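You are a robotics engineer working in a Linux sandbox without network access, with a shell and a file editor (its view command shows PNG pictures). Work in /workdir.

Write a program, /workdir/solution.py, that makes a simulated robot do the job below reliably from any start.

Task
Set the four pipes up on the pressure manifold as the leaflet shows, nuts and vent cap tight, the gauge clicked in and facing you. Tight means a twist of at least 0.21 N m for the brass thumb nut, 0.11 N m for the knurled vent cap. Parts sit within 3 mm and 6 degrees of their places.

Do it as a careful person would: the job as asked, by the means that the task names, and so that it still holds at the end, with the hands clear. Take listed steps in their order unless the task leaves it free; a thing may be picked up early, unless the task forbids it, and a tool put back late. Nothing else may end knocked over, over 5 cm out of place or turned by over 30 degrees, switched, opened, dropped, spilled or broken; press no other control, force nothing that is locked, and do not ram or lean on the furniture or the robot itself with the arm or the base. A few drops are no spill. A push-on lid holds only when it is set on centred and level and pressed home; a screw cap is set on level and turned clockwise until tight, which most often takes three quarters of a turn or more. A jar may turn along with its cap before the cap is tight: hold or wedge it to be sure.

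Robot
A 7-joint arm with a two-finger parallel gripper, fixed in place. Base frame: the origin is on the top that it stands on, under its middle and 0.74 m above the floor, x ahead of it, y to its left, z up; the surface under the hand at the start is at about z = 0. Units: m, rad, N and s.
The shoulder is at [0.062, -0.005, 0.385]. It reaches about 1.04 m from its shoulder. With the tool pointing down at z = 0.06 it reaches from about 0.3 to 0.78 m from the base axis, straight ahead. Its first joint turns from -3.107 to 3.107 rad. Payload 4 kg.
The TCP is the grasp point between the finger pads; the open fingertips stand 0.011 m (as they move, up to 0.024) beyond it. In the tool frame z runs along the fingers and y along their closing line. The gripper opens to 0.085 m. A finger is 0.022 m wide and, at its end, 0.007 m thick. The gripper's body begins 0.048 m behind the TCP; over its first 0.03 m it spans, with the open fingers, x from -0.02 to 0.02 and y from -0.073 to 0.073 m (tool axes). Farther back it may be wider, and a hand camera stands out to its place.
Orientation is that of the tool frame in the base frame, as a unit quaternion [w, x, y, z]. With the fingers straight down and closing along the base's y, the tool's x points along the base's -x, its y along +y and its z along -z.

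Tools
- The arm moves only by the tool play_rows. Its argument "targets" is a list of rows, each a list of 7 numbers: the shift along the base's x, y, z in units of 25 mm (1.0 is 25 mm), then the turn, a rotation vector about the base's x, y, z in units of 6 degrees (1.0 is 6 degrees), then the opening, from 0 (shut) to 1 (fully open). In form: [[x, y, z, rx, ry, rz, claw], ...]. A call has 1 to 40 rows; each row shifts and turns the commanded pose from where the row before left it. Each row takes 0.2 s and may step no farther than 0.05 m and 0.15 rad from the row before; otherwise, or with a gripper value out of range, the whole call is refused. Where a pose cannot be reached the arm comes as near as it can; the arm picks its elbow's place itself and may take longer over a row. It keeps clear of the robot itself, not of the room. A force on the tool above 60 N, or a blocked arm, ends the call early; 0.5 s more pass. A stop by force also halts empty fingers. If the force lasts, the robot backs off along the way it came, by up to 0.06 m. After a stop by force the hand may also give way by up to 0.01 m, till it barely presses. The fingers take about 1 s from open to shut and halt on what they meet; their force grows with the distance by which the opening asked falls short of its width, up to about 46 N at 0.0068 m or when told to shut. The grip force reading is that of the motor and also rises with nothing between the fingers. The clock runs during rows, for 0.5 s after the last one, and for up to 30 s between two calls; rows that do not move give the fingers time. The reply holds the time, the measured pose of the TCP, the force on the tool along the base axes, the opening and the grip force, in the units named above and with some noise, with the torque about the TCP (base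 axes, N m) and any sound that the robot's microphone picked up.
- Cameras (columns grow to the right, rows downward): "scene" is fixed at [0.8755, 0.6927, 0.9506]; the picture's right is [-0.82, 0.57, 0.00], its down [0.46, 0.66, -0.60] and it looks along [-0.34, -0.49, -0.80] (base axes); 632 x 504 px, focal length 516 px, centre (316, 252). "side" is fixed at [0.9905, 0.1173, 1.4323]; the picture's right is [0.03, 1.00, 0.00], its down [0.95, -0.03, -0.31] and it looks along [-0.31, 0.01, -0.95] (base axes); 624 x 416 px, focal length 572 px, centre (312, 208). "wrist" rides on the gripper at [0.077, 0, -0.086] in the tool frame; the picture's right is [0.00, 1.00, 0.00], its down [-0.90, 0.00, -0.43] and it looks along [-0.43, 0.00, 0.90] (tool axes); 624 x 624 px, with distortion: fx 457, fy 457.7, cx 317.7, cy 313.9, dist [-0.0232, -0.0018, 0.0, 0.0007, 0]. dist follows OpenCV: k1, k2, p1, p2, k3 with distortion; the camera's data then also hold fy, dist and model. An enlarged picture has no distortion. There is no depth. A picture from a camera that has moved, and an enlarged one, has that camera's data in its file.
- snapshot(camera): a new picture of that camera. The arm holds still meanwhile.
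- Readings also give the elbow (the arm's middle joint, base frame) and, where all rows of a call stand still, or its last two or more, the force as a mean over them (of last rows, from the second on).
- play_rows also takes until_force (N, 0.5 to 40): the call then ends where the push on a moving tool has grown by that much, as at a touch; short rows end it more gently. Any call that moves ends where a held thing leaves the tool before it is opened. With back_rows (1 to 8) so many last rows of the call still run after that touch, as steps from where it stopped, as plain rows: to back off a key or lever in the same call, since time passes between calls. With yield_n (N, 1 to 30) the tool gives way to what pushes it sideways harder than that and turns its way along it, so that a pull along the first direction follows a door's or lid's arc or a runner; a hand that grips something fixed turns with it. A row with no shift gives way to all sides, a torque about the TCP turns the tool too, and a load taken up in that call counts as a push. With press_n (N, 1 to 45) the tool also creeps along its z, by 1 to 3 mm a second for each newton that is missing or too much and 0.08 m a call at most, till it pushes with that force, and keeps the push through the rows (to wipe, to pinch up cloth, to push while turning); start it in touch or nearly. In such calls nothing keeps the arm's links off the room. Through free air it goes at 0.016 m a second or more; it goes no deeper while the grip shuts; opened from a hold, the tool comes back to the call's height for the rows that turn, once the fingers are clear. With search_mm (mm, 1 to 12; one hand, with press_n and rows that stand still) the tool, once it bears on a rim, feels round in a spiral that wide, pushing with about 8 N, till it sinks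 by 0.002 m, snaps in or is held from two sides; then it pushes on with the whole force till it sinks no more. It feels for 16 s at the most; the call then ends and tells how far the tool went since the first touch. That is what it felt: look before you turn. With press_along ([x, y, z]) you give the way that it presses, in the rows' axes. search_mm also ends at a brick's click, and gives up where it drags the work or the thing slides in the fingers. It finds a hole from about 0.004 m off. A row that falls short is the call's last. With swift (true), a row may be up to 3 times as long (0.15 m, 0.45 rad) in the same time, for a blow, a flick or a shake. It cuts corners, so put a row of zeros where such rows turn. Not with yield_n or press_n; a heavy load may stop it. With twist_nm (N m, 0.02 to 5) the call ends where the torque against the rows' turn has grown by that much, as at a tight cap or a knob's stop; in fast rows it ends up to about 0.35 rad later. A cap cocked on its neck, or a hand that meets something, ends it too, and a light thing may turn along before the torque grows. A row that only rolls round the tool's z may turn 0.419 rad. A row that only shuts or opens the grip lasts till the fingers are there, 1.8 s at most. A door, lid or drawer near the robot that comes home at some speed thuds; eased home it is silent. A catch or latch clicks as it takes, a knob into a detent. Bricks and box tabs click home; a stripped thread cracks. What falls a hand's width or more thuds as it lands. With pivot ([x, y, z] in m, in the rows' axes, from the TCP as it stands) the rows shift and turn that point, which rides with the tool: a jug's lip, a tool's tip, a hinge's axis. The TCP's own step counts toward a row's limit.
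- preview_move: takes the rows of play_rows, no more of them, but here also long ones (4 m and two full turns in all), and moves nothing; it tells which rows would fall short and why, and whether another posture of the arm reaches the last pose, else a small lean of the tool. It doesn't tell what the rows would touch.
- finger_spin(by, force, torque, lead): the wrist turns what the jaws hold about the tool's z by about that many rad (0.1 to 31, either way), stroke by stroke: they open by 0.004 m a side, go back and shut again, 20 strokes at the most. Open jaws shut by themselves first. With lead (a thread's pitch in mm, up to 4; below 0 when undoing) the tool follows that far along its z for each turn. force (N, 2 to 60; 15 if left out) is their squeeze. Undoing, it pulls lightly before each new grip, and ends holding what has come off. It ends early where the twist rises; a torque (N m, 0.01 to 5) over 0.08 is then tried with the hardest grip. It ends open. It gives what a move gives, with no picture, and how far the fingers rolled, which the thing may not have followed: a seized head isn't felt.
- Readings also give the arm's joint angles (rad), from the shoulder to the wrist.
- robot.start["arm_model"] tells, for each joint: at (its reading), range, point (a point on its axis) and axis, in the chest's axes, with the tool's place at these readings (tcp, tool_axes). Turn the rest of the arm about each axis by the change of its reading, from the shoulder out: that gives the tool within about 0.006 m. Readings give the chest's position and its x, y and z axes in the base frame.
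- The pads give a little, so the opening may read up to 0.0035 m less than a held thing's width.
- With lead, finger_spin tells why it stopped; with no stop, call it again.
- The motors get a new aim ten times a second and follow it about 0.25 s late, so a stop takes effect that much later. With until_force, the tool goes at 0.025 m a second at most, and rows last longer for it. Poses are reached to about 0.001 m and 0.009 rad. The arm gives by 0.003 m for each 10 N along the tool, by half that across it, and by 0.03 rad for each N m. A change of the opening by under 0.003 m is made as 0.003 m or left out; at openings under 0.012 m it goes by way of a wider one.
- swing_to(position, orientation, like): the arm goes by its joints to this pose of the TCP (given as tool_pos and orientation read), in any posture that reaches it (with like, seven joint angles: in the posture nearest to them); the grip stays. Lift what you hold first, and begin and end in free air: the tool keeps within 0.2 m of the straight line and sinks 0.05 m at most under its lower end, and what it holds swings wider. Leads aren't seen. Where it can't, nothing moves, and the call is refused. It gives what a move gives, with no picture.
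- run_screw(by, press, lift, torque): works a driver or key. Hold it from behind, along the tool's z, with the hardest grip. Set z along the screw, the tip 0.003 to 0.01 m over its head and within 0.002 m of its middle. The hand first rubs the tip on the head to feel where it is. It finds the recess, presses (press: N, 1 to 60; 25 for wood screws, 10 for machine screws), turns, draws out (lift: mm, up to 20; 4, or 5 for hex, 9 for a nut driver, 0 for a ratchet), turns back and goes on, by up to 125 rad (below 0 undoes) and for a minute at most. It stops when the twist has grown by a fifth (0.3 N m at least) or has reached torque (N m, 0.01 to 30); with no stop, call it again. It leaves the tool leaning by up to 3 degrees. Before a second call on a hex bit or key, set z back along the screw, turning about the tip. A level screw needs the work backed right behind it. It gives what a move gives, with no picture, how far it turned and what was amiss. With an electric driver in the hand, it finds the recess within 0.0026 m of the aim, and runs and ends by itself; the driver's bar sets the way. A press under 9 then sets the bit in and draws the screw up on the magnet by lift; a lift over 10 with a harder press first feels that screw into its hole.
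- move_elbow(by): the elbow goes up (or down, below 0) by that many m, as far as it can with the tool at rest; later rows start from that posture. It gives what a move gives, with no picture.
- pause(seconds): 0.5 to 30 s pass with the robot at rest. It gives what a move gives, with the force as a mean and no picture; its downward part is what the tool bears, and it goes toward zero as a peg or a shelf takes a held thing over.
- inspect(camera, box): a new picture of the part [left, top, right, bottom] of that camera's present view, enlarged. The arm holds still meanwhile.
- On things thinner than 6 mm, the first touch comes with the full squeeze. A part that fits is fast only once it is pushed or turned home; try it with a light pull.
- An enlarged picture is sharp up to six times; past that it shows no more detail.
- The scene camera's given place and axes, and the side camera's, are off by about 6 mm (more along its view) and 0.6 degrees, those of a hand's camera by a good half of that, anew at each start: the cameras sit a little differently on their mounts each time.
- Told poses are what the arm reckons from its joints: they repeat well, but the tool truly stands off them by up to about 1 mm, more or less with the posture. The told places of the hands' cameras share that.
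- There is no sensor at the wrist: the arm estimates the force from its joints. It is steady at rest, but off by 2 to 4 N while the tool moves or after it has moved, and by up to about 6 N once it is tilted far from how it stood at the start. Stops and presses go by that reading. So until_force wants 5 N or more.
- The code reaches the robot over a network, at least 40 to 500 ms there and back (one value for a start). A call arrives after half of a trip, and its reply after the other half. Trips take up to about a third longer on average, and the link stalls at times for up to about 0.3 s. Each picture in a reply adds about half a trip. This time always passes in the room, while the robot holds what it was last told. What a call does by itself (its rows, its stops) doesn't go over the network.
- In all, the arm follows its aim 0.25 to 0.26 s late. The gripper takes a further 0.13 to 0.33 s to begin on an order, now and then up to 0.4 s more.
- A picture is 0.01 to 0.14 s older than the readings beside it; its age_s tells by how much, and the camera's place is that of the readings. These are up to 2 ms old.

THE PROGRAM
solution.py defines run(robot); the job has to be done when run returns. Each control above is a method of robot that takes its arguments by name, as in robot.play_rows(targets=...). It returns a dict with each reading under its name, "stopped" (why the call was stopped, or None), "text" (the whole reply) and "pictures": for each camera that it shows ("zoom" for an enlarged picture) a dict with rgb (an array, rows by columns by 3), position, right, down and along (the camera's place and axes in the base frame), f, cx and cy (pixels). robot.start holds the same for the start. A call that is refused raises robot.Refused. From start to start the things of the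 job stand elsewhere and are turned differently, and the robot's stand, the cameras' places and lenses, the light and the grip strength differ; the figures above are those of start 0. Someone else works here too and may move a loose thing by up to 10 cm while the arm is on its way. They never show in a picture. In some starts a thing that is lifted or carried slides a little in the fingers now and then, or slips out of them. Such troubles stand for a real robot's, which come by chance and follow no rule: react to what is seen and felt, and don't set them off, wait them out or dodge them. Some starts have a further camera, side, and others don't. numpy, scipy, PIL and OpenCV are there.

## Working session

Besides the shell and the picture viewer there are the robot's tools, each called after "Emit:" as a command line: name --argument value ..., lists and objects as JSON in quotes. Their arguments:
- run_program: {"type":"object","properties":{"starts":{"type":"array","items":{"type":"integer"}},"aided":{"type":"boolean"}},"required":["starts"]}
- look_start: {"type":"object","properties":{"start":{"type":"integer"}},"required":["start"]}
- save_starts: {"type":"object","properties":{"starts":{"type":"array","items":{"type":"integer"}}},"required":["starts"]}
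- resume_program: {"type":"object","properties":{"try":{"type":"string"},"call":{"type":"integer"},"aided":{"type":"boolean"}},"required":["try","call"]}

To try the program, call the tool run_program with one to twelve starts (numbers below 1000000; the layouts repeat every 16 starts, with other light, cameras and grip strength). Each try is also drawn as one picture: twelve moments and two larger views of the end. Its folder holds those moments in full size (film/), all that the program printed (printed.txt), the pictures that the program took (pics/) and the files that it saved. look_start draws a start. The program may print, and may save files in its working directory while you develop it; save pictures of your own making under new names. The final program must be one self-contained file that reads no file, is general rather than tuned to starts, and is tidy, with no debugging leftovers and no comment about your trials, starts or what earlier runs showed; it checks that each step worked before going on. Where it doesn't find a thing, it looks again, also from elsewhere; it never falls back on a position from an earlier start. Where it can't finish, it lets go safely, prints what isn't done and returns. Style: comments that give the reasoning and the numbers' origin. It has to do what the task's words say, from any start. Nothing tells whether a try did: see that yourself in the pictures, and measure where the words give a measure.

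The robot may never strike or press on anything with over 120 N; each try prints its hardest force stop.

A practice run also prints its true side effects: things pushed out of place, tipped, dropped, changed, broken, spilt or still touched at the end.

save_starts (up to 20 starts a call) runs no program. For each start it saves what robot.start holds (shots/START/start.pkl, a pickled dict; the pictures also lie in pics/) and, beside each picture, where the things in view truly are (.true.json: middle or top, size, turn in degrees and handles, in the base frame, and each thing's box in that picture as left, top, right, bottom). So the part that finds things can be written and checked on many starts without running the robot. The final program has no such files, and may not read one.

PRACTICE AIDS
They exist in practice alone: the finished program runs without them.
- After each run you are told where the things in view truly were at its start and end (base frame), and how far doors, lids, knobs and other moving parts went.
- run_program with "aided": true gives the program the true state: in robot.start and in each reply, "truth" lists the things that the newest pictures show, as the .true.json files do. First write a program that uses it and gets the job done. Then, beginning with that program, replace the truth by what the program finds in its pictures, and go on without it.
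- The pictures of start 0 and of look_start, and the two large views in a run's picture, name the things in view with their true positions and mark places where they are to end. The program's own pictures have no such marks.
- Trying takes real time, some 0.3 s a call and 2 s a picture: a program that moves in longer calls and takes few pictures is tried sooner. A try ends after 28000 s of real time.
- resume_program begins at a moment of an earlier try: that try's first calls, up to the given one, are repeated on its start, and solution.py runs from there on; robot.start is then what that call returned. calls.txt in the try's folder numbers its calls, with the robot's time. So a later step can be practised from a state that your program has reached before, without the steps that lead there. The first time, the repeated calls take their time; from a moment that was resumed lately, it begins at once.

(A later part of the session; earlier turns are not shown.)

```bash
cd /workdir && cat src/60_hands.py src/70_job.py
```

```text
# ---------------------------------------------------------------------------
# Handling: taking parts, and setting them down
# ---------------------------------------------------------------------------

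# How far (m and rad, along the tool's axes) a part may sit from where it was gripped.
# The pads keep it square to their closing line, but meet up to 1.5 mm off the middle.
IN_HAND = np.array([2.5 * MM, 2 * MM, 2.5 * MM, 0.02, 0.15, 0.02])
# A force at which a part that is being set down has landed.
LANDED = 7


class Hands(Bench):
    def grips(self, thing):
        """Whether the fingers are shut on the thing. The pads give, so its width reads up to 3.5 mm low."""
        return -3.7 * MM < self.arm.width - width_of(thing.kind) < 2.5 * MM

    def look_again(self, thing):
        """A last look at a thing under the hand, from a posture that shares its errors with the grip."""
        seen = fit(thing, [self.snap(thing)], self.without(thing), np.array([MM, MM, 0.3 * MM, 0.01, 0.01, 0.01]), FINE)
        if seen.support < 0.4:
            raise Trouble(f"the {thing.kind} is no longer where it was")
        thing.move(seen.at)

    def pick(self, thing, way):
        """Grips a thing that has just been examined, and lifts it clear."""
        arm, grip = self.arm, inverse(way.at) @ way.tool
        back = 0.03 * way_in(way.tool)
        thing.move(way.at)
        self.travel(shifted(way.tool, back + 0.01 * UP), way.opening)
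        arm.settle(shifted(way.tool, back + 0.01 * UP), MM)
        self.look_again(thing)
        tool = thing.at @ grip
        arm.line(shifted(tool, back))
        arm.settle(shifted(tool, back))
        self.check(arm.line(tool, 0.003, until_force=BUMP))
        arm.settle(tool, 0.8 * MM)
        arm.grip(0)
        if not self.grips(thing):
            arm.grip(way.opening)
            raise Trouble(f"the fingers missed the {thing.kind}")
        self.things.remove(thing)
        self.held = thing
        at = inverse(arm.tool) @ thing.at
        thing.move(self.squared(thing.placed(at)))
        self.check(arm.line(shifted(tool, back), 0.006))
        self.look_in_hand()

    @staticmethod
    def squared(thing):
        """The pose in the tool's frame that the shutting pads give to a thing."""
        gauge = thing.kind == "gauge"
        axis, middle = thing.at[:3, 1 if gauge else 2], apply(thing.at, UP * 0.048 if gauge else thing.middle)
        rot = turn_onto(axis, axis * (1, 0, 1)) @ thing.at[:3, :3]
        if thing.kind == "yoke":
            rot = turn_onto(rot[:, 0], rot[:, 0] * (1, 0, 1)) @ rot
        aside = np.sign(middle[1]) * (18.5 * MM - WALL / 2) if thing.kind == "gasket" else 0
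        return pose((middle[0], aside, middle[2]), rot) @ pose(-apply(inverse(thing.at), middle))

    def look_in_hand(self):
        """Measures how the held thing sits in the fingers, where it may have slid."""
        thing, tool = self.in_hand(), self.arm.tool
        if not self.grips(thing):
            raise Trouble(f"the {thing.kind} has left the fingers")
        view, axes = self.snap(thing, 0.01), tool[:3, :3]
        seen = fit(thing, [view], (), IN_HAND, FINE, axes)
        if seen.support < 0.65:
            pivot = tool @ pose(UP * (tip(self.arm.width) - 0.008))
            guesses = [thing.placed(pivot @ pose(np.array([x, 0, z]) * MM, turn((0, lean, 0))) @ inverse(pivot) @ thing.at)
                       for x, z, lean in itertools.product((-5, 0, 5), (-4, 0, 4, 9), (-0.25, 0, 0.25))]
            guesses.sort(key=lambda guess: -likeness(guess, [view]))
            fits = [fit(guess, [view], (), IN_HAND, (4, 2.5) + FINE, axes) for guess in guesses[:5]]
            seen = max([seen] + fits, key=lambda each: each.support + 0.05 * (each is seen))
        self.held.support = seen.support
        if seen.support > 0.4:
            self.held.move(inverse(tool) @ seen.at)

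    def hover(self, at, height):
        """Carries the held thing to a height over a pose and makes sure of the grip. Returns the tool pose for that pose."""
        self.travel(raised(at @ inverse(self.held.at), height))
        self.look_in_hand()
        return at @ inverse(self.held.at)

    def let_go(self, opening, rise=0.04):
        """Opens the fingers and draws them off. Returns the thing, as it was left."""
        arm, thing = self.arm, self.held
        thing.move(self.in_hand().at)
        self.things.append(thing)
        self.held = None
        arm.aim = arm.tool
        arm.grip(opening)
        back = shifted(arm.aim, 0.03 * way_in(arm.aim))
        arm.follow(blend(arm.aim, back, 0.006) + blend(back, raised(back, rise - 0.03), 0.02))
        return thing

    def lower(self, tool, past, short=2.5 * MM):
        """Lowers the held thing till it lands, which may be `past` a tool pose or `short` of it.
        Where it lands on a rim instead, it feels round for the hole."""
        arm = self.arm
        arm.line(raised(tool, -past), 0.002, until_force=LANDED)
        if arm.tool[2, 3] > tool[2, 3] + 4 * MM and self.grips(self.held):
            arm.follow([arm.aim] * 3, press_n=10, search_mm=4, press_along=[0, 0, -1])
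            arm.aim = arm.tool
            if arm.tool[2, 3] > tool[2, 3] + short:
                raise Trouble(f"the {self.held.kind} met something on its way down")
        if not self.grips(self.held):
            raise Trouble(f"the {self.held.kind} has left the fingers")

    def put_down(self, way):
        """Sets the held thing down at a station."""
        arm, entry = self.arm, STEM * (self.held.kind == "gauge" and tilt_of(way.at) < 0.1)
        tool = self.hover(way.at, entry + 0.015)
        if entry:
            tray = self.one("yoke tray")
            before = tray.at
            self.track(tray, [self.snap(), self.snap(self.held.placed(way.at), 0.02)])
            tool = tray.at @ inverse(before) @ tool
        arm.line(raised(tool, entry + 4 * MM))
        arm.settle(raised(tool, entry + 4 * MM))
        self.lower(tool, 0.7 * MM)
        self.let_go(way.opening)

    def set_aside(self):
        """Gets rid of the held thing, in whatever grip it is. Where the fingertips stand out below it, it has to fall a little."""
        for drop in np.array([0, 4, 10]) * MM:
            stops = stations(self.held, inverse(self.held.at)[None], self.things, self.table, drop)
            best = min(stops, key=lambda stop: stop.costs[0], default=None)
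            if best and np.isfinite(best.costs[0]):
                return self.put_down(best.way(0))
        # In this grip it can't stand, so it is laid down just as the upright hand holds it.
        for x, y, floor in clearings(self.held, self.things, self.table, 1):
            tool = from_polar([*to_polar(flat_pose(x, y, 0))[:2], 0.2, 0, 0, 0])
            self.travel(tool)
            self.arm.line(raised(tool, floor - 0.2), 0.005, until_force=LANDED)
            return self.let_go(min(self.arm.width + 0.014, FULL_OPEN))
        raise Trouble(f"there is nowhere to put the {self.held.kind}")

    def make_room(self, thing):
        """Moves the nearest loose part that can be gripped away from a thing that can't."""
        def gap(other):
            return cKDTree(other.corners()).query(thing.corners())[0].min()

        for other in sorted((other for other in self.without(thing) if other.kind in PARTS), key=gap):
            if gap(other) < 0.08 and not other.seated and other.kind != "gasket":
                self.examine(other)
                move = plan(other, None, self.without(other), self.table)
                if move:
                    self.pick(other, move[0])
                    return self.put_down(move[1])
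        raise Trouble(f"there is no room to grip the {thing.kind}")

    def fetch(self, thing, goal):
        """Takes a thing that has just been examined in a grip that suits its goal."""
        for _ in range(5):
            move = plan(thing, goal, self.without(thing), self.table)
            if move:
                take, leave, at_goal = move
                self.pick(thing, take)
                if at_goal:
                    return
                self.put_down(leave)
            else:
                self.make_room(thing)
            self.examine(thing)
        raise Trouble(f"the {thing.kind} won't come into a grip that suits")

    def recover(self):
        """After trouble: backs off upward, and takes note of a part that has left the fingers."""
        arm = self.arm
        arm.aim = arm.tool
        if self.held and not self.grips(self.held):
            thing, self.held = self.held, None
            fallen = thing.placed(arm.tool @ thing.at)
            thing.move(resting(thing, fallen.at[:3, :3], *fallen.centre()[:2], 0).at)
            self.things.append(thing)
        arm.line(raised(arm.aim, 0.04), 0.008, until_force=40)
# ---------------------------------------------------------------------------
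# The job
# ---------------------------------------------------------------------------

# For each kind, in mm: the height of its place over the table; how far over that it
# comes to rest, to be pressed or screwed down; and how far over that it begins to enter.
Seat = collections.namedtuple("Seat", "height rest entry")
SEATS = {"gasket": Seat(20, 23, 0), "stopper": Seat(102, 0, 12), "yoke": Seat(128, 0, 26), "nut": Seat(138, 8.5, 7.5),
         "cap": Seat(29.5, 3, 8.5), "gauge": Seat(24, 1.5, 12.5), **{pipe: Seat(24, 0, 16) for pipe in PIPES}}
# For a press from above: the height of the part's top, how far past that the fingertips
# aim (the arm gives 0.3 mm for each newton), their opening, and the force that ends it.
PRESSES = {"gasket": (3.5 * MM, MM, 0.029, BUMP), "stopper": (26 * MM, 12 * MM, 0.014, 35)}
YAWS = np.radians(np.arange(0, 360, 10))


class Step:
    """A step of the leaflet: a kind of part, its place on the manifold, and the part once it is chosen."""

    def __init__(self, name, kind, at):
        self.name, self.kind, self.place = name, kind, at @ spot(0, 0, SEATS[kind].height)
        self.part = None
        self.fastened = kind not in ("nut", "cap", "gauge")
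        self.setbacks = 0

    def done(self):
        return self.part is not None and self.part.seated


def leaflet_steps(order):
    steps = [Step(f"{kind} on port {k + 1}", kind, PORTS[k])
             for row in (["gasket"] * 4, order, ["stopper"] * 4) for k, kind in enumerate(row)]
    return steps + [Step("yoke", "yoke", spot(0, 24)), Step("left nut", "nut", STUDS[0]),
                    Step("right nut, and both nuts tight", "nut", STUDS[1]),
                    Step("vent cap", "cap", VENT), Step("gauge", "gauge", SOCKET)]


class Job(Hands):
    def __init__(self, robot):
        super().__init__(robot)
        self.steps = []

    def goal(self, place):
        return self.one("manifold").at @ place

    def nearest(self, part, place):
        """Of the poses in which a part fills its place, the one most like its own."""
        return min(self.goal(place) @ symmetries(part.kind), key=lambda at: np.square(at - part.at)[:3, :3].sum())

    def offset(self, part, place):
        """How a part stands to its place: off to the side, over it, and turned."""
        twin = self.nearest(part, place)
        way, spin = part.centre() - apply(twin, part.middle), turn_of(twin[:3, :3].T @ part.at[:3, :3])
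        return np.hypot(*way[:2]), way[2], np.linalg.norm(spin if part.kind in OBLONG else spin[:2])

    def sits(self, part, place):
        """Within the task's 3 mm and 6 degrees, less what the pictures may be off by."""
        aside, over, turned = self.offset(part, place)
        return np.hypot(aside, over) < 2.5 * MM and turned < np.radians(4.5)

    def is_on(self, part, place):
        """Whether a gasket or a stopper needs only a press, or a nut or the cap only turns."""
        aside, over, turned = self.offset(part, place)
        most = {"gasket": 0.75, "stopper": 0.15, "nut": 0.15, "cap": 0.15}.get(part.kind, 0)
        highest = 11 if part.kind == "stopper" else SEATS[part.kind].rest + 3
        return aside < 4.5 * MM and -6 * MM < over < highest * MM and turned < most

    # -- Putting in -----------------------------------------------------------

    def way_to(self, place, like=None):
        """The Way in which to let go of the held part at its place; if it can be, with the hand turned as in `like`."""
        kind, goal = self.held.kind, self.goal(place)
        terrain = Terrain(self.things, goal[:3, 3])
        # The fingertip in a gasket's bore has to stay over the port, however deep it dips.
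        for more in range(-2, 5) if kind == "gasket" else (0,):
            access = Access(kind, inverse(self.held.at)[None], raised(goal, (SEATS[kind].rest + more) * MM), terrain, like=like)
            if np.isfinite(access.costs[0]):
                return access.way(0)
        self.set_aside()
        raise Trouble(f"the {kind} needs a new grip")

    def align(self, place):
        """Brings the held part just over its place. Returns the Way in which to let go of it."""
        arm, manifold, entry = self.arm, self.one("manifold"), SEATS[self.held.kind].entry * MM
        way = self.way_to(place)
        for _ in range(4):
            self.hover(way.at, entry + 0.013)
            if self.track(manifold, [self.snap()]) < 0.3:
                self.find_again(manifold)
            way = self.way_to(place, way)
            if np.linalg.norm(raised(way.tool, entry + 0.013) - arm.aim) < 0.1:
                arm.line(raised(way.tool, entry + 4 * MM))
                arm.settle(raised(way.tool, entry + 4 * MM), 0.4 * MM)
                return way
        raise Trouble(f"the {self.held.kind} won't line up with its place")

    def put_in(self, step):
        """Lowers the held part into its place as far as it goes, and lets go."""
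        way = self.align(step.place)
        self.arm.heard = ""
        if step.kind == "gasket":
            # A fingertip fills part of its bore, so it is let fall from just over the port.
            self.check(self.arm.line(way.tool))
        else:
            # A stopper that has entered its pipe may stick. Drawn out again, it would take the pipe along.
            self.lower(way.tool, 3 * MM, 9.5 * MM if step.kind == "stopper" else 2.5 * MM)
        if step.kind == "stopper":
            self.arm.line(raised(way.tool, -0.008), 0.002, until_force=18)
        step.fastened = self.click() if step.kind == "gauge" else step.kind not in THREADS
        self.let_go(way.opening)

    def click(self):
        """Presses the held gauge home, no harder than need be. Returns whether it was heard to snap in."""
        arm = self.arm
        # It takes up to 45 N. The arm gives 0.3 mm for each newton, and the stop comes
        # a row late, so the last press reaches about 50 N.
        for force, stride in ((18, MM), (30, MM), (40, 2.5 * MM)):
            if "snap" not in arm.heard and self.grips(self.held):
                arm.line(raised(arm.tool, -0.004 - 0.4 * MM * force), stride, until_force=force)
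                arm.line(arm.tool)
        return "snap" in arm.heard

    def sight(self, part, place):
        """A part under the hand, as a picture shows it on the axis of its place. None if it isn't there."""
        twin = self.nearest(part, place)
        view, others = self.snap(part.placed(twin)), self.without(part)
        loose = np.array([MM, MM, 2 * MM, 0.03, 0.03, 0.05])
        heights = np.arange(0, SEATS[part.kind].rest + 2, 3) * MM if part.kind in THREADS else [0]
        seen = max((fit(part.placed(raised(twin, z)), [view], others, loose, (3,) + FINE) for z in heights), key=lambda seen: seen.support)
        return seen if seen.support > 0.45 and likeness(seen, [view], others) > 0.4 else None

    def confirm(self, part, place):
        seen = self.sight(part, place)
        if not seen or not self.sits(seen, place):
            raise Trouble(f"the {part.kind} doesn't seem to sit in its place")

    def come_over(self, part, place, tools, opening):
        """Goes over the first of some tool poses for a part in its place.
        Returns them, corrected by where the manifold shows from there."""
        manifold = self.one("manifold")
        before = manifold.at
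        self.travel(raised(tools[0], 0.04), opening)
        self.arm.settle(raised(tools[0], 0.04), MM)
        self.track(manifold, [self.snap()])
        part.move(self.goal(place))
        return manifold.at @ inverse(before) @ tools

    def press(self, part, place, costs=0):
        """Presses a part down with both fingertips. `costs` are for the headings
        in YAWS of their closing line. Returns the heading that it took."""
        arm, goal = self.arm, self.goal(place)
        top, past, opening, force = PRESSES[part.kind]
        terrain = Terrain(self.without(part), goal[:3, 3])
        tools = np.array([pose(goal[:3, 3] + UP * (top + tip(opening)), turn(UP * (yaw + np.pi / 2)) @ DOWN) for yaw in YAWS])
        # A port leaves the fingers just 2 mm, so the rest of the room is judged with wider ones.
        best = np.argmin(costs + terrain.strain(tools) + terrain.cramp(tools, opening + 0.016))
        tool = self.come_over(part, place, tools[[best]], opening)[0]
        arm.line(raised(tool, 0.021))
        arm.settle(raised(tool, 0.021))
        arm.line(raised(tool, -past), 0.002, until_force=force)
        # A gasket that clings to the fingertips for a moment ends the move early.
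        if arm.line(raised(tool, 0.05), 0.008):
            arm.line(raised(tool, 0.05), 0.008)
        return YAWS[best]

    # -- Gaskets ----------------------------------------------------------------

    def push(self, gasket, push):
        """Takes one pad along a path that was planned for the gasket's known place."""
        arm, centre = self.arm, gasket.centre()
        self.travel(raised(push.tools[0], 0.035), push.opening)
        arm.settle(raised(push.tools[0], 0.035), MM)
        self.look_again(gasket)
        *path, end = shifted(push.tools, gasket.centre() - centre)
        self.check(arm.line(path[0], 0.004, until_force=BUMP))
        arm.settle(path[0], 0.4 * MM)
        gasket.move(push.landing)
        rows = [row for a, b in zip(path, path[1:]) for row in blend(a, b, MM)]
        self.check(arm.follow(rows + blend(path[-1], end, 0.003)))
        arm.line(raised(end, 0.03))

    def flick(self, gasket):
        """Pushes a gasket off its peg."""
        for attempt in range(5):
            ways = flicks(gasket, self.without(gasket))
            if ways:
                self.push(gasket, ways[min(attempt, len(ways) - 1)])
            elif slope(gasket)[0] > 0.2:
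                return
            else:
                self.make_room(gasket)
            self.examine(gasket)
            if not on_peg(gasket):
                return
        raise Trouble("the gasket stays on its peg")

    def hanging(self, gasket, place):
        """Measures a gasket that is round its port, from the hand over it."""
        goal, others = self.goal(place), self.without(gasket)
        view = self.snap(gasket.placed(raised(goal, 0.01)))
        guesses = [gasket.placed(goal @ pose(UP * z * MM, turn(UP * yaw) @ turn((tilt, 0, 0))))
                   for z, tilt in ((0, 0), (6, 0), (13, 0.25), (15, 0.55), (21, 0)) for yaw in YAWS[::4 if tilt else len(YAWS)]]
        guesses.sort(key=lambda guess: -likeness(guess, [view], others))
        loose = np.array([MM, MM, 5 * MM, 0.3, 0.3, 0.3])
        seen = max((fit(guess, [view], others, loose, (3,) + FINE) for guess in guesses[:4]), key=lambda seen: seen.support)
        gasket.move(seen.at)
        if seen.support < 0.55 or not self.is_on(gasket, place):
            raise Trouble("the gasket isn't round its port")

    def seat_gasket(self, gasket, place):
        """A gasket that falls onto its port mostly hangs there aslant. The fingertips, astride the
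        port, take it down, best if one meets its high side first. Where it jams, they try crosswise.
        Past 27 degrees its high side lies over the port, and a press would tip it off."""
        tried = np.zeros(len(YAWS))
        for _ in range(6):
            self.hanging(gasket, place)
            if self.sits(gasket, place):
                return
            steep = self.offset(gasket, place)[2] > np.radians(27)
            ways = steep and rightings(gasket, raised(self.goal(place), 0.021), self.without(gasket))
            if ways:
                self.push(gasket, ways[0])
            else:
                yaw = self.press(gasket, place, tried + np.sin(YAWS - heading(gasket.at[:3, 2])) ** 2)
                tried += 1.5 * np.cos(YAWS - yaw) ** 2
        raise Trouble("the gasket won't go down")

    # -- Threads ----------------------------------------------------------------

    def screw(self, step, home):
        """Turns a nut or the cap till it is tight, or if not `home`, down to a millimetre over its seat."""
        arm, part, place = self.arm, step.part, step.place
        opening, tight = width_of(part.kind) + 9 * MM, 0
        tools = stroke(part.placed(self.goal(place)), self.without(part), opening)
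        for twist in TWISTS:
            tools = self.come_over(part, place, tools, opening)
            seen = self.sight(part, place)
            if not seen:
                raise Trouble(f"the {part.kind} isn't on its thread")
            part.move(seen.at)
            over = self.offset(part, place)[1]
            # One that feels tight but looks high has to feel so a second time.
            if tight > (over > MM) if home else over < 1.6 * MM:
                return
            if over < -2.2 * MM:
                raise Trouble(f"the {part.kind} goes down past its seat")
            arm.line(raised(tools[0], 0.022))
            self.check(arm.line(tools[0], 0.004, until_force=BUMP))
            rows_a_metre = 2 * np.pi / STROKE_STEP / THREADS[part.kind]
            if home:
                tight += self.tighten(part, tools[:41], opening, twist, (over + 1.5 * MM) * rows_a_metre)
            else:
                rows = int((over - MM) * rows_a_metre)
                while rows > 1 and self.wring(part, tools[:rows + 1], opening, TWISTS[0], 2) is None:
                    rows -= len(tools) - 1
            arm.line(raised(arm.aim, 0.04), 0.008)
        raise Trouble(f"the {part.kind} turns without going down")

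    def tighten(self, part, tools, opening, twist, rows):
        """Strokes of about so many rows in all. Returns whether the part is tight: it then
        stops the hand three times running, within the 0.45 rad that the pads may give."""
        stalls, strokes = 0, max(rows, 0) / len(tools) + 2
        while stalls < 3 and (stalls or strokes > 0):
            turned = self.wring(part, tools, opening, twist, 1)
            stalls = stalls + 1 if turned is not None and turned < 0.45 else 0
            strokes -= 1
        return stalls == 3

    def wring(self, part, tools, opening, twist, pace):
        """One stroke, by `pace` of the tool poses in a row: back to the first one, grip, turn and let go.
        Returns the angle after which the twist stopped it, or None if it didn't."""
        arm, pitch = self.arm, THREADS[part.kind]

        def turned_from(tool, to):
            return (heading(tool[:3, 1]) - heading(to[:3, 1]) + 0.5) % (2 * np.pi) - 0.5

        swing, axis = turned_from(tools[0], arm.aim), pose(part.at[:3, 3])
        back = [axis @ flat_pose(0, 0, 0, yaw) @ inverse(axis) @ tools[0] for yaw in np.linspace(-swing, 0, int(abs(swing) / 0.135) + 2)]
        self.check(arm.follow(back + back[-1:]))
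        arm.settle(tools[0], 0.8 * MM)
        arm.grip(0)
        if not self.grips(part):
            arm.grip(opening)
            raise Trouble(f"the {part.kind} isn't between the fingers")
        start = arm.tool
        rows = [raised(tool, -k * STROKE_STEP / (2 * np.pi) * pitch) for k, tool in enumerate(tools)]
        stopped = arm.follow(rows[pace::pace], twist_nm=twist)
        turned = turned_from(start, arm.tool)
        arm.grip(opening)
        if stopped and "torque" not in stopped:
            self.check(stopped)
        return turned if stopped else None

    def fasten(self, step):
        """A nut that is tightened alone tips the yoke, so both are run down first."""
        alike = [other for other in self.steps if other.kind == step.kind]
        if step.kind == "nut":
            self.screw(step, home=False)
        if all(other is step or other.done() for other in alike):
            for other in alike:
                self.screw(other, home=True)
        step.fastened = True

    # -- One step, and all of them ------------------------------------------------

    def choose(self, kind):
        """The loose part of a kind that has most room round it."""
        parts = [part for part in self.all(kind) if all(part is not step.part for step in self.steps)]
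        if not parts:
            parts = [self.seek(kind, self.things)]
            self.things += parts
        tall = np.vstack([thing.corners() for thing in self.things if thing.kind in PARTS or thing.kind == "leaflet"])
        return min(parts, key=lambda part: (np.hypot(*(tall - part.centre())[:, :2].T) < 0.06).sum())

    def look_at(self, part, place):
        """Examines a part. One that was last known over its place may be anywhere on its way in."""
        goal, seat, also = self.goal(place), SEATS[part.kind], []
        if self.offset(part, place)[0] < 0.02:
            also = [part.at] + [raised(goal, z * MM) for z in np.arange(0, seat.rest + seat.entry + 1, 4)]
            part.move(raised(goal, seat.rest * MM / 2))
        self.examine(part, also)

    def assemble(self, step):
        """Does one step, going on from wherever an earlier try has left its part."""
        kind, place = step.kind, step.place
        if self.held and self.held is not step.part:
            self.set_aside()
        part = step.part = step.part or self.choose(kind)
        if not self.held:
            self.look_at(part, place)
            if step.fastened and self.sits(part, place):
                return
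            if not self.is_on(part, place):
                if kind == "gasket" and on_peg(part) and not bears(self.one("manifold"), part):
                    self.flick(part)
                self.fetch(part, raised(self.goal(place), SEATS[kind].rest * MM))
        if self.held:
            self.put_in(step)
        elif kind == "stopper":
            self.press(part, place)
        if kind == "gasket":
            return self.seat_gasket(part, place)
        if kind in THREADS:
            self.fasten(step)
        if not step.fastened:
            raise Trouble(f"the {kind} doesn't click in")
        self.confirm(part, place)

    def review(self):
        """Looks the manifold over. A part that has left its place has to be put in anew."""
        manifold = self.one("manifold")
        wide, _ = self.views_of(manifold, 2, 0.33, False)
        if self.track(manifold, wide, (30, 20, 12, 8, 4, 2.5)) < 0.25:
            return self.find_again(manifold)
        for step in reversed(self.steps):
            # A gasket can't leave its port, nor another part before what lies over it.
            if step.done() and step.kind != "gasket":
                part, others = step.part, self.without(step.part)
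                covered = np.isfinite(first_met([other for other in others if other.seated], part.centre(), UP[None])[0][0])
                part.seated = covered or likeness(part, wide, others, unseen=1) > 0.15

    def work(self):
        """Does the steps in their order, and looks the work over after each setback and at the end."""
        unsure = False
        while unsure or self.undone():
            step = (self.undone() or self.steps[-1:])[0]
            try:
                if unsure and not self.held:
                    self.review()
                    unsure = False
                else:
                    self.assemble(step)
                    step.part.move(self.nearest(step.part, step.place))
                    step.part.seated = True
                    unsure = unsure or not self.undone()
            except Trouble as trouble:
                step.setbacks += 3 if isinstance(trouble, Lost) else 1
                if step.setbacks > 5:
                    raise
                print(f"{step.name}: {trouble}; trying again.")
                self.recover()
                unsure = any(other.done() for other in self.steps)

    def undone(self):
        return [step for step in self.steps if not step.done()]

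    def prepare(self):
        """Finds the things and reads the leaflet."""
        for last in (False, False, True):
            try:
                self.survey()
                self.steps = leaflet_steps(self.read_leaflet())
                return
            except Trouble as trouble:
                if last:
                    raise
                print(f"Looking round: {trouble}; trying again.")
                self.recover()

    def withdraw(self):
        """Puts down whatever the hand holds, and takes it well clear."""
        for _ in range(3):
            try:
                if self.held:
                    self.set_aside()
            except Trouble:
                self.recover()
        self.arm.line(raised(self.arm.aim, max(SURVEY_HEIGHT - self.arm.aim[2, 3], 0)))


def run(robot):
    job = Job(robot)
    try:
        job.prepare()
        job.work()
        print("The manifold is set up.")
    except Trouble as trouble:
        undone = [step.name for step in job.undone()] if job.steps else ["every step"]
        print(f"Giving up: {trouble}. Not done: {'; '.join(undone + ['the last look'])}.")
    job.withdraw()
```

View /workdir/dbg/a.png

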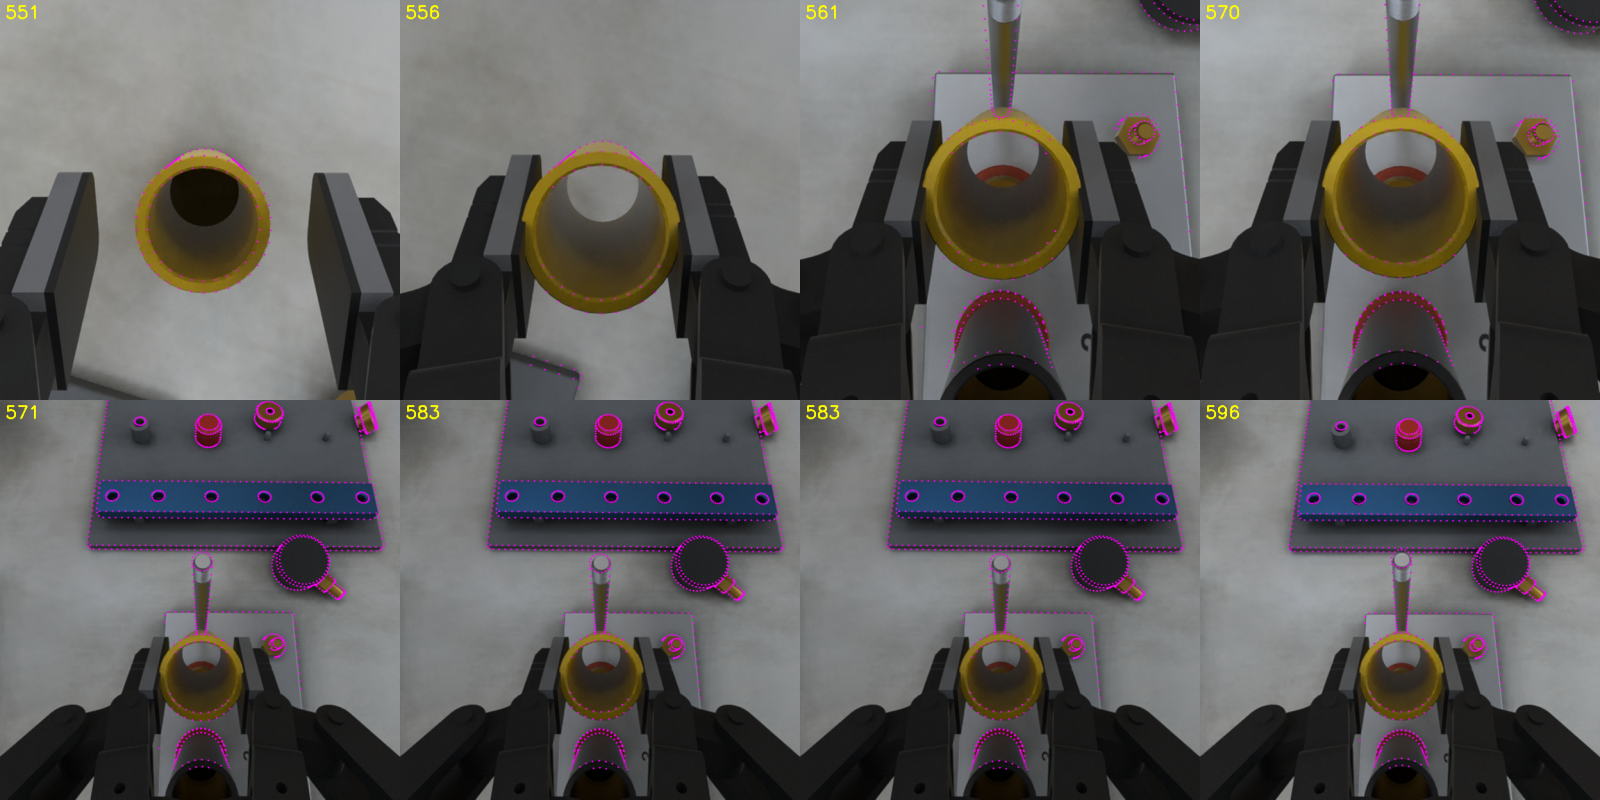

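```bash
cd /workdir && cat src/45_room.py src/47_grips.py src/48_plans.py src/25_parts.py
```

```text
# ---------------------------------------------------------------------------
# Room for the hand
# ---------------------------------------------------------------------------

def widened(heights, cells):
    return cv2.dilate(heights, cv2.getStructuringElement(cv2.MORPH_ELLIPSE, (2 * int(round(cells)) + 1,) * 2))


class Terrain:
    """A height map of the things round a place, or without one a coarse map of
    the whole table. The hand comes and goes straight up and down, so a pose
    that is over the map has a free way too."""

    MARGINS = np.array([20, 12, 8, 6, 4, 3, 2, 1, 0]) * MM

    def __init__(self, things, centre=None):
        half, self.step = (1.1, 4 * MM) if centre is None else (0.36, MM)
        centre = np.zeros(2) if centre is None else centre[:2]
        self.things, self.size = things, int(2 * half / self.step)
        self.low = np.round((centre - half) / self.step) * self.step
        heights = np.zeros(self.size ** 2, np.float32)
        for thing in things:
            if np.abs(thing.centre()[:2] - centre).max() < half + thing.radius:
                xy, top, _ = thing.columns(self.step)
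                np.maximum.at(heights, self.cells(xy), top)
        self.heights = heights.reshape(self.size, self.size)
        self.heights[[0, -1]] = self.heights[:, [0, -1]] = 0
        self.maps = {}

    def cells(self, points):
        cells = np.clip(np.round((points[..., :2] - self.low) / self.step).astype(int), 0, self.size - 1)
        return cells[..., 0] * self.size + cells[..., 1]

    def under(self, points, margin=0.0):
        """The greatest height within a margin of each point."""
        if margin not in self.maps:
            self.maps[margin] = widened(self.heights, margin / self.step).ravel()
        return self.maps[margin][self.cells(points)]

    def room(self, tools, opening):
        """The widest margin that the hand keeps at each tool pose; below 0 where it touches."""
        points = hand_points(round(opening, 3))
        # The fingertips' places are known best, so they may pass closest over things.
        sag = 0.7 * MM + 4 * MM * ramp(tip(opening) - points[:, 2], 0.01, 0.045)
        room = np.full(len(tools), self.MARGINS[0])
        for first in range(0, len(tools), 50):
            some = tools[first:first + 50]
            world = (points @ some[:, :3, :3].transpose(0, 2, 1) + some[:, None, :3, 3] - np.outer(sag, UP)).reshape(-1, 3)
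            which = first + np.repeat(np.arange(len(some)), len(points))
            for margin, less in zip(self.MARGINS, np.r_[self.MARGINS[1:], -MM]):
                low = world[:, 2] < self.under(world, margin)
                which, world = which[low], world[low]
                room[which] = less
        return room

    def cramp(self, tools, opening):
        """A cost for having little room."""
        room = self.room(tools, opening)
        return np.where(room < 0, np.inf, np.interp(room / MM, (0, 2, 4, 8, 20), (1.5, 0.6, 0.3, 0.1, 0)))

    def table(self):
        return self if self.step > MM else Terrain(self.things)

    def strain(self, tools):
        """A cost for the arm's posture; without end where its limbs, 0.1 m thick, would touch something."""
        wrist, elbow, cost = posture(tools)
        limbs = np.concatenate([np.linspace(end, elbow, 7) for end in (wrist, SHOULDER + 0 * wrist)])
        return np.where((limbs[..., 2] - 0.065 > self.table.under(limbs, 0.05)).all(axis=0), cost, np.inf)

    def shortfall(self, tool, points, floor):
        """How far the tool has to rise for the points to pass well over everything, and over `floor`."""
        world = apply(tool, points)
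        return (np.maximum(self.under(world, 0.02) + 0.025, floor) - world[:, 2]).max()
# ---------------------------------------------------------------------------
# Choosing grips
# ---------------------------------------------------------------------------

# For each kind, in mm: its width between the pads; the stretch of its side that
# the pads bear on; and how far the fingertips may reach past that stretch's
# middle. Last comes the most that the hand may lean against the part's axis.
HOLDS = {"stopper": (36, (12, 25), (6, 2.5), 180), "nut": (29.6, (6, 15), (4.5, 2), 180),
         "cap": (27.4, (1, 17), (6, 2), 180), "gauge": (48, (-10, 8), (7, 2), 180), "yoke": (34, (0, 10), (4, 1.5), 15)}
HOLDS.update({pipe: (32, (54, 90), (12, 6), 90) for pipe in PIPES})
# A gasket is taken by its wall, since it squashes out of a grip from outside.
WALL = 5.7 * MM
# The gap left at each pad on the way in or out, and what a narrow one costs.
GAPS = {7 * MM: 0.0, 4 * MM: 0.15, 2.5 * MM: 0.4}


def width_of(kind):
    return WALL if kind == "gasket" else HOLDS[kind][0] * MM


def wall_grips():
    """Only a corner of the pads dips into a gasket: the whole 22 mm would wedge in its bore and stay there."""
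    grips, costs = [], []
    for lean, side, (depth, cost) in itertools.product(np.radians((-45, -30, 30, 45)), (-1, 1), ((4.5, 0), (2.2, 0.6))):
        rot = turn((0, lean, 0)) @ DOWN
        # The line along which the pad cuts the gasket's top is centred on the wall.
        corner = np.array([depth / np.tan(2 * lean), side * 15.5, 3 - depth]) * MM
        grips.append(pose(corner - rot @ (np.sign(lean) * 11 * MM, 0, tip(WALL)), rot))
        # With a lean over 0 the camera sees the gasket at a graze, and judges its place less well.
        costs.append(cost + 0.25 * (lean > 0))
    return np.array(grips), np.array(costs)


@functools.lru_cache(None)
def grips_of(kind):
    """The ways to hold a kind, as tool poses in its frame, and a cost for each."""
    if kind == "gasket":
        return wall_grips()
    width, (low, high), depths, most = HOLDS[kind]
    grips, costs = [], []
    for lean, aside, depth in itertools.product(range(-165, 181, 15), (0, -5, 5), depths):
        rot = turn((0, np.radians(lean), 0)) @ DOWN
        # The grip is the better, the longer the line of contact that lies on the pad.
        line = np.outer(np.linspace(low - high, high - low, 40) / 2, rot[2]) + (aside, 0, -depth)
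        contact = (high - low) * ((np.abs(line[:, 0]) < 10) & (line[:, 2] < -0.5)).mean()
        if abs(lean) <= most and contact > 5:
            grips.append(pose(MM * UP * (low + high) / 2 + rot @ (-aside * MM, 0, depth * MM - tip(width * MM)), rot))
            costs.append(0.6 * ramp(contact, min(0.9 * (high - low), 25), 4) + 0.02 * abs(aside))
    if kind == "gauge":
        # Its case is a drum with its back up, and any diameter clear of the stem will do.
        case = pose((0, 0, 0.048), turn((-np.pi / 2, 0, 0)))
        yaws = [(side + by, abs(by) / 200) for side in (-90, 90) for by in range(-45, 46, 15)]
        grips = [case @ flat_pose(0, 0, 0, np.radians(yaw)) @ grip for yaw, _ in yaws for grip in grips]
        costs = [cost + more for _, more in yaws for cost in costs]
    return np.array(grips), np.array(costs)


@functools.lru_cache(None)
def symmetries(kind):
    """The turns that leave a kind looking the same."""
    yaws = {"gauge": [0], "yoke": [0, 180]}.get(kind, range(0, 360, 10))
    flips = [np.eye(4)]
    if kind in PIPES or kind == "gasket":
        flips.append(pose(2 * Thing(kind, np.eye(4)).middle, DOWN))
    return np.array([flat_pose(0, 0, 0, np.radians(yaw)) @ flip for yaw in yaws for flip in flips])


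def way_in(tools):
    """The direction from which the fingers slide over a part: from above, along the pads."""
    closing = tools[..., :3, 1]
    return unit(UP - closing * closing[..., 2:])


# A way to have the hand on a thing: the thing's pose, the tool's, and the opening on the way in or out.
Way = collections.namedtuple("Way", "at tool opening")


class Access:
    """For each grip of a kind, the best way to have it on a thing at one pose, and its cost."""

    def __init__(self, kind, grips, at, terrain, gaps=GAPS, like=None):
        self.twins = at @ symmetries(kind)
        self.tools = self.twins[None] @ grips[:, None]
        rises, slants = self.tools[..., 2, 2], np.abs(self.tools[..., 2, 1])
        some = np.nonzero((rises < -0.4) & (slants < 0.52))
        tools = self.tools[some]
        # The arm has to reach it at the height of travel, too.
        strain = terrain.strain(tools) + 0.3 * posture(raised(tools, 0.13))[2]
        strain += 0.5 * np.arccos(np.clip(-rises[some], -1, 1)) ** 2 + 3 * slants[some] ** 2
        if like:
            strain += np.minimum(10 * np.linalg.norm(tools[:, :3, :3] - like.tool[:3, :3], axis=(1, 2)), 2)
        some, tools, strain = tuple(index[strain < 9] for index in some), tools[strain < 9], strain[strain < 9]
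        openings = {width_of(kind) + 2 * gap: gaps[gap] for gap in gaps}
        self.openings = list(openings)
        costs = np.full((*rises.shape, len(openings)), np.inf)
        before = shifted(tools, 0.03 * way_in(tools))
        for k, opening in enumerate(openings):
            costs[(*some, k)] = strain + openings[opening] + np.maximum(terrain.cramp(tools, opening), terrain.cramp(before, opening))
        self.best = costs.reshape(len(grips), -1).argmin(axis=1)
        self.costs = costs.min(axis=(1, 2))

    def way(self, grip):
        twin, opening = divmod(self.best[grip], len(self.openings))
        return Way(self.twins[twin], self.tools[grip, twin], self.openings[opening])
# ---------------------------------------------------------------------------
# Planning: from where a part lies to its place, putting it down on the way if need be
# ---------------------------------------------------------------------------

# The tilts (degrees) at which a part stays put when it is set down for a new grip.
STATION_TILTS = {"stopper": (0, 61), "nut": (0, 90), "cap": (0, 90), "gauge": (90,)}
# What it costs to put a part down and take it anew.
REGRIP = 0.6
WIDE_GAP = {7 * MM: 0.0}


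def clearings(thing, others, table, count=2):
    """Level, free places within easy reach, as x, y and height. `table` holds
    points known to lie on the table, so all between them does, too."""
    terrain = Terrain(others)
    xy = terrain.low + terrain.step * np.moveaxis(np.indices(terrain.heights.shape), 0, -1)
    on_table = np.zeros(terrain.heights.shape, np.uint8)
    cv2.fillConvexPoly(on_table, cv2.convexHull(np.int32((table - terrain.low)[:, ::-1] / terrain.step)), 1)

    def distance(free):
        return ndimage.distance_transform_edt(free) * terrain.step

    level = np.maximum(*(distance((np.abs(terrain.heights - floor) < 2 * MM) & (on_table > 0)) for floor in (0, TRAY_TOP)))
    merit = (3 * np.minimum(level, thing.radius + 0.035) + np.minimum(distance(terrain.heights < 0.035), 0.12)
             + 0.5 * np.minimum(distance(terrain.heights < 0.16), 0.2) - 0.1 * np.linalg.norm(xy - thing.centre()[:2], axis=2)
             - np.maximum(np.abs(np.linalg.norm(xy - SHOULDER[:2], axis=2) - 0.5), 0.06))
    merit[level < thing.radius + 0.008] = -np.inf
    found = []
    while len(found) < count and np.isfinite(merit.max()):
        best = np.unravel_index(merit.argmax(), merit.shape)
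        found.append((*xy[best], TRAY_TOP * (terrain.heights[best] > 4 * MM)))
        merit[np.linalg.norm(xy - xy[best], axis=2) < 0.15] = -np.inf
    return found


def stations(thing, grips, others, table, drop=0.0):
    """Poses in which the thing may be set down, or let fall by `drop`, each as an Access."""
    found = []
    for x, y, floor in clearings(thing, others, table):
        terrain = Terrain(others, np.array([x, y]))
        for tilt in STATION_TILTS.get(thing.kind, (0,)):
            for yaw in range(0, 360, 30) if tilt or thing.kind in OBLONG else (0,):
                rot = turn(UP * np.radians(yaw)) @ turn((np.radians(tilt), 0, 0))
                found.append(Access(thing.kind, grips, resting(thing, rot, x, y, floor + drop).at, terrain, WIDE_GAP))
    if thing.kind == "gauge":
        # It stands upright only in the holder on the tray, with its hexagon on the rim.
        for tray in (other for other in others if other.kind == "yoke tray"):
            terrain = Terrain(others, (tray.at @ HOLDER)[:3, 3])
            found += [Access("gauge", grips, tray.at @ HOLDER @ flat_pose(0, 0, 12 * MM, np.radians(yaw)), terrain, WIDE_GAP)
                      for yaw in range(0, 360, 30)]
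    return found


def plan(thing, goal, others, table):
    """The first move on the cheapest way to the goal, or without one to any station: the Way to
    take the thing, the Way to leave it, and whether that is at the goal. None if there is no way."""
    grips, grip_costs = grips_of(thing.kind)
    taking = Access(thing.kind, grips, thing.at, Terrain(others, thing.centre()))
    first = taking.costs + grip_costs
    # For each grip: what the rest of the way costs once the thing is held in it, and where it goes next.
    to_go, ends, end = np.full(len(grips), np.inf), np.full(len(grips), None), None
    if goal is not None:
        ends[:] = end = Access(thing.kind, grips, goal, Terrain(others, goal[:3, 3]))
        # A part goes into its place best with the hand in line with it.
        to_go = end.costs + 1.5 * np.arccos(np.clip(-grips[:, 2, 2], -1, 1)) ** 2
    if (first + to_go).min() >= first.min() + (to_go + grip_costs).min() + REGRIP:
        for stop in stations(thing, grips, others, table) * 3:
            via = stop.costs + (REGRIP + (stop.costs + grip_costs + to_go).min() if end else 0)
            ends[via < to_go] = stop
            to_go = np.minimum(via, to_go)
    grip = (first + to_go).argmin()
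    return (taking.way(grip), ends[grip].way(grip), ends[grip] is end) if np.isfinite(first + to_go)[grip] else None
# ---------------------------------------------------------------------------
# The things of the job. All sizes are in mm, measured in close pictures.
# ---------------------------------------------------------------------------

def spot(x, y=0.0, z=0.0):
    return pose(np.array([x, y, z]) * MM)


def rod(radius, low, high, colour=None, at=None):
    return Lathe([(0, low), (radius, low), (radius, high), (0, high)], colour, at)


def mouth(radius, z, at=None):
    """The dark opening of a bore."""
    return Lathe([(0, z), (radius, z)], "hole", at)


# The manifold's x runs from port 1 to port 4. Its front, with the numbers,
# the gauge socket and the vent, is at -y.
PORTS = [spot(x, 24) for x in (-75, -25, 25, 75)]
STUDS = [spot(x, 24) for x in (-118, 118)]
SOCKET, VENT = spot(-105, -34), spot(105, -34)
PIPES = {"blue pipe": "blue", "green pipe": "green", "black pipe": "black", "yellow pipe": "gold"}

# The leaflet is an A3 sheet that slopes at 59 degrees, faces -y and has its
# foot on the x axis. It is known by coloured patches of its drawings.
SHEET = pose(rot=turn((np.radians(59), 0, 0)))
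DRAWN_PIPES = [SHEET @ spot(u, v) for u, v in ((-5, 80), (12.6, 77), (30, 74), (48, 71))]
PEGS = [spot(x, 75) for x in (-105, -35, 35, 105)]
HOLDER = spot(-100, 32)
# The length of the gauge's stem below its hexagon.
STEM = 14 * MM

SOLIDS = {
    "leaflet": [Block((-212, 0, -6), (212, 312, -0.2), None, SHEET), Block((-212, 0, 0), (212, 215, 4)),
                Block((100, 71, 0), (181, 85, 0.2), "blue", SHEET),
                Block((-42, -5, 0), (42, 5, 0.2), "blue", SHEET @ flat_pose(0.023, 0.096, 0, -0.19))]
    + [rod(r, 0, 0.2, colour, SHEET @ spot(u, v)) for r, colour, u, v in (
        (6.5, "gold", 92, 78), (6.5, "gold", 188, 78), (5.5, "red", 183, 55), (5.5, "red", 51, 50))],
    "gasket tray": [Block((-145, -115, 0), (145, 115, 8), "grey")]
    + [Lathe([(0, 8), (15, 8), (15, 20), (12, 20), (12, 24), (0, 24)], None, at) for at in PEGS]
    + [rod(11.5, 8, 22, None, spot(x, -75)) for x in (-105, -35, 35, 105)],
    "yoke tray": [Block((-145, -105, 0), (145, 105, 8), "grey"), Block((-135, -85, 8), (135, -45, 19.5)),
                  rod(10.3, 8, 26, None, HOLDER), mouth(5.7, 26.1, HOLDER)]
    + [rod(4, 8, 22, None, spot(x, 32)) for x in (-27, 39, 105)],
    "manifold": [Block((-135, -55, 0), (135, 55, 20), "steel")]
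    + [Lathe([(0, 20), (12.5, 20), (12.5, 35), (10.5, 40), (0, 40)], "gold", at) for at in PORTS]
    + [mouth(3, 40.1, at) for at in PORTS] + [rod(4, 20, 154, "steel", at) for at in STUDS]
    + [rod(10.5, 20, 38, "gold", SOCKET), Lathe([(0, 20), (9, 20), (9, 30), (4, 30), (4, 41), (0, 41)], "gold", VENT)],
    "gasket": [Lathe([(13, 0), (18.5, 0), (18.5, 3), (13, 3), (13, 0)], "red")],
    "stopper": [Lathe([(0, 0), (11, 0), (12.7, 3), (12.7, 12), (18, 12), (18, 25), (17.1, 26), (4, 26), (4, 36), (2, 39),
                       (0, 39)], "gold")],
    "yoke": [Block((-131, -17, 0), (131, 17, 10), "blue")] + [mouth(6, 10.1, spot(x)) for x in (-118, -75, -25, 25, 75, 118)],
    "nut": [Lathe([(0, 0), (9, 0), (9, 5), (14, 5), (14.8, 6), (14.8, 15), (14, 16), (0, 16)], "gold"),
            mouth(4.25, 16.1), mouth(4.25, -0.1)],
    "cap": [Lathe([(0, 0), (13, 0), (13.8, 1), (13.6, 17), (11, 20), (0, 20)], "red"), mouth(4.5, -0.1)],
    # The gauge stands on the tip of its stem, with its dial towards -y.
    "gauge": [Lathe([(0, -10), (22, -10), (24, -8), (24, 10), (0, 10)], "black", pose((0, 0, 0.048), turn((np.pi / 2, 0, 0)))),
              Lathe([(0, 10.1), (22, 10.1)], "dial", pose((0, 0, 0.048), turn((np.pi / 2, 0, 0)))),
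              Lathe([(0, 0), (4, 0), (5, 1.2), (5, 14), (7.2, 14), (7.2, 24), (0, 24)], "gold")],
}
SOLIDS.update({pipe: [rod(16, 0, 90, colour), mouth(13.3, 90.1), mouth(13.3, -0.1)] for pipe, colour in PIPES.items()})


class Thing:
    """A body of known shape at a pose."""

    def __init__(self, kind, at, solids=None):
        self.kind, self.at = kind, at
        self.solids = solids or SOLIDS[kind]
        self.hull = np.vstack([solid.corners() for solid in self.solids])
        self.middle = (self.hull.min(axis=0) + self.hull.max(axis=0)) / 2
        self.radius = np.linalg.norm(self.hull - self.middle, axis=1).max()
        # Bores, bare steel and the dial have edges, but no colour to be found by.
        self.colours = sorted(set(colours_of(self.solids)) - {"", "hole", "steel", "dial"})
        self.grids = {}
        self.seated = self.missed = False

    def move(self, at):
        # Rounding errors would grow from product to product if the axes weren't set square each time.
        u, _, v = np.linalg.svd(at[:3, :3])
        self.at, self.grids = pose(at[:3, 3], u @ v), {}

    def placed(self, at):
        twin = copy.copy(self)
        twin.move(at)
        return twin

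    def centre(self):
        return apply(self.at, self.middle)

    def corners(self):
        return apply(self.at, self.hull)

    def only(self, colour):
        """The thing's solids of one colour."""
        return Thing(self.kind, self.at, [solid for solid in self.solids if solid.colour == colour])

    def laden(self, parts):
        """The thing and some parts on it, as one body."""
        solids = list(self.solids)
        for part in parts:
            for solid in map(copy.copy, part.solids):
                solid.at = inverse(self.at) @ part.at @ solid.at
                solid.back = inverse(solid.at)
                solids.append(solid)
        return Thing(self.kind, self.at, solids)

    def depths(self, eye, rays):
        """Depth along each ray (columns) to each solid (rows)."""
        eye, rays = apply(inverse(self.at), eye), rays @ self.at[:3, :3]
        return np.array([solid.hit(eye, rays) for solid in self.solids])

    def columns(self, step):
        """The grid cells that the thing covers: x and y, and the heights of its
        top and its underside there."""
        if step in self.grids:
            return self.grids[step]
        corners = self.corners()
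        low, high = np.floor(corners.min(axis=0) / step), np.ceil(corners.max(axis=0) / step)
        xy = step * np.mgrid[low[0]:high[0] + 1, low[1]:high[1] + 1].reshape(2, -1).T
        ends = []
        for z in (-50.0, 50.0):
            eye = np.r_[self.centre()[:2], z]
            depths = self.depths(eye, unit(np.c_[xy, 0 * xy[:, 0]] - eye))
            ends.append(z - np.sign(z) * depths.min(axis=0))
        met = np.isfinite(ends).all(axis=0)
        self.grids[step] = xy[met], ends[1][met], ends[0][met]
        return self.grids[step]


def bears(base, part, margin=0.0):
    """Whether a part lies over the manifold or a tray, or within a margin of it."""
    return (np.abs(apply(inverse(base.at), part.centre()))[:2] < base.hull.max(axis=0)[:2] + margin).all()


def colours_of(solids):
    return np.array([solid.colour or "" for solid in solids])


def first_met(things, eye, rays):
    """Depth and colour of what each ray meets first among the things."""
    depth, colour = np.full(len(rays), np.inf), np.full(len(rays), "", "U8")
    for thing in things:
        way = thing.centre() - eye
        near = np.flatnonzero(way @ way - (rays @ way) ** 2 < thing.radius ** 2)
        if len(near):
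            depths = thing.depths(eye, rays[near])
            nearer = depths.min(axis=0) < depth[near]
            depth[near[nearer]] = depths.min(axis=0)[nearer]
            colour[near[nearer]] = colours_of(thing.solids)[depths.argmin(axis=0)][nearer]
    return depth, colour
```

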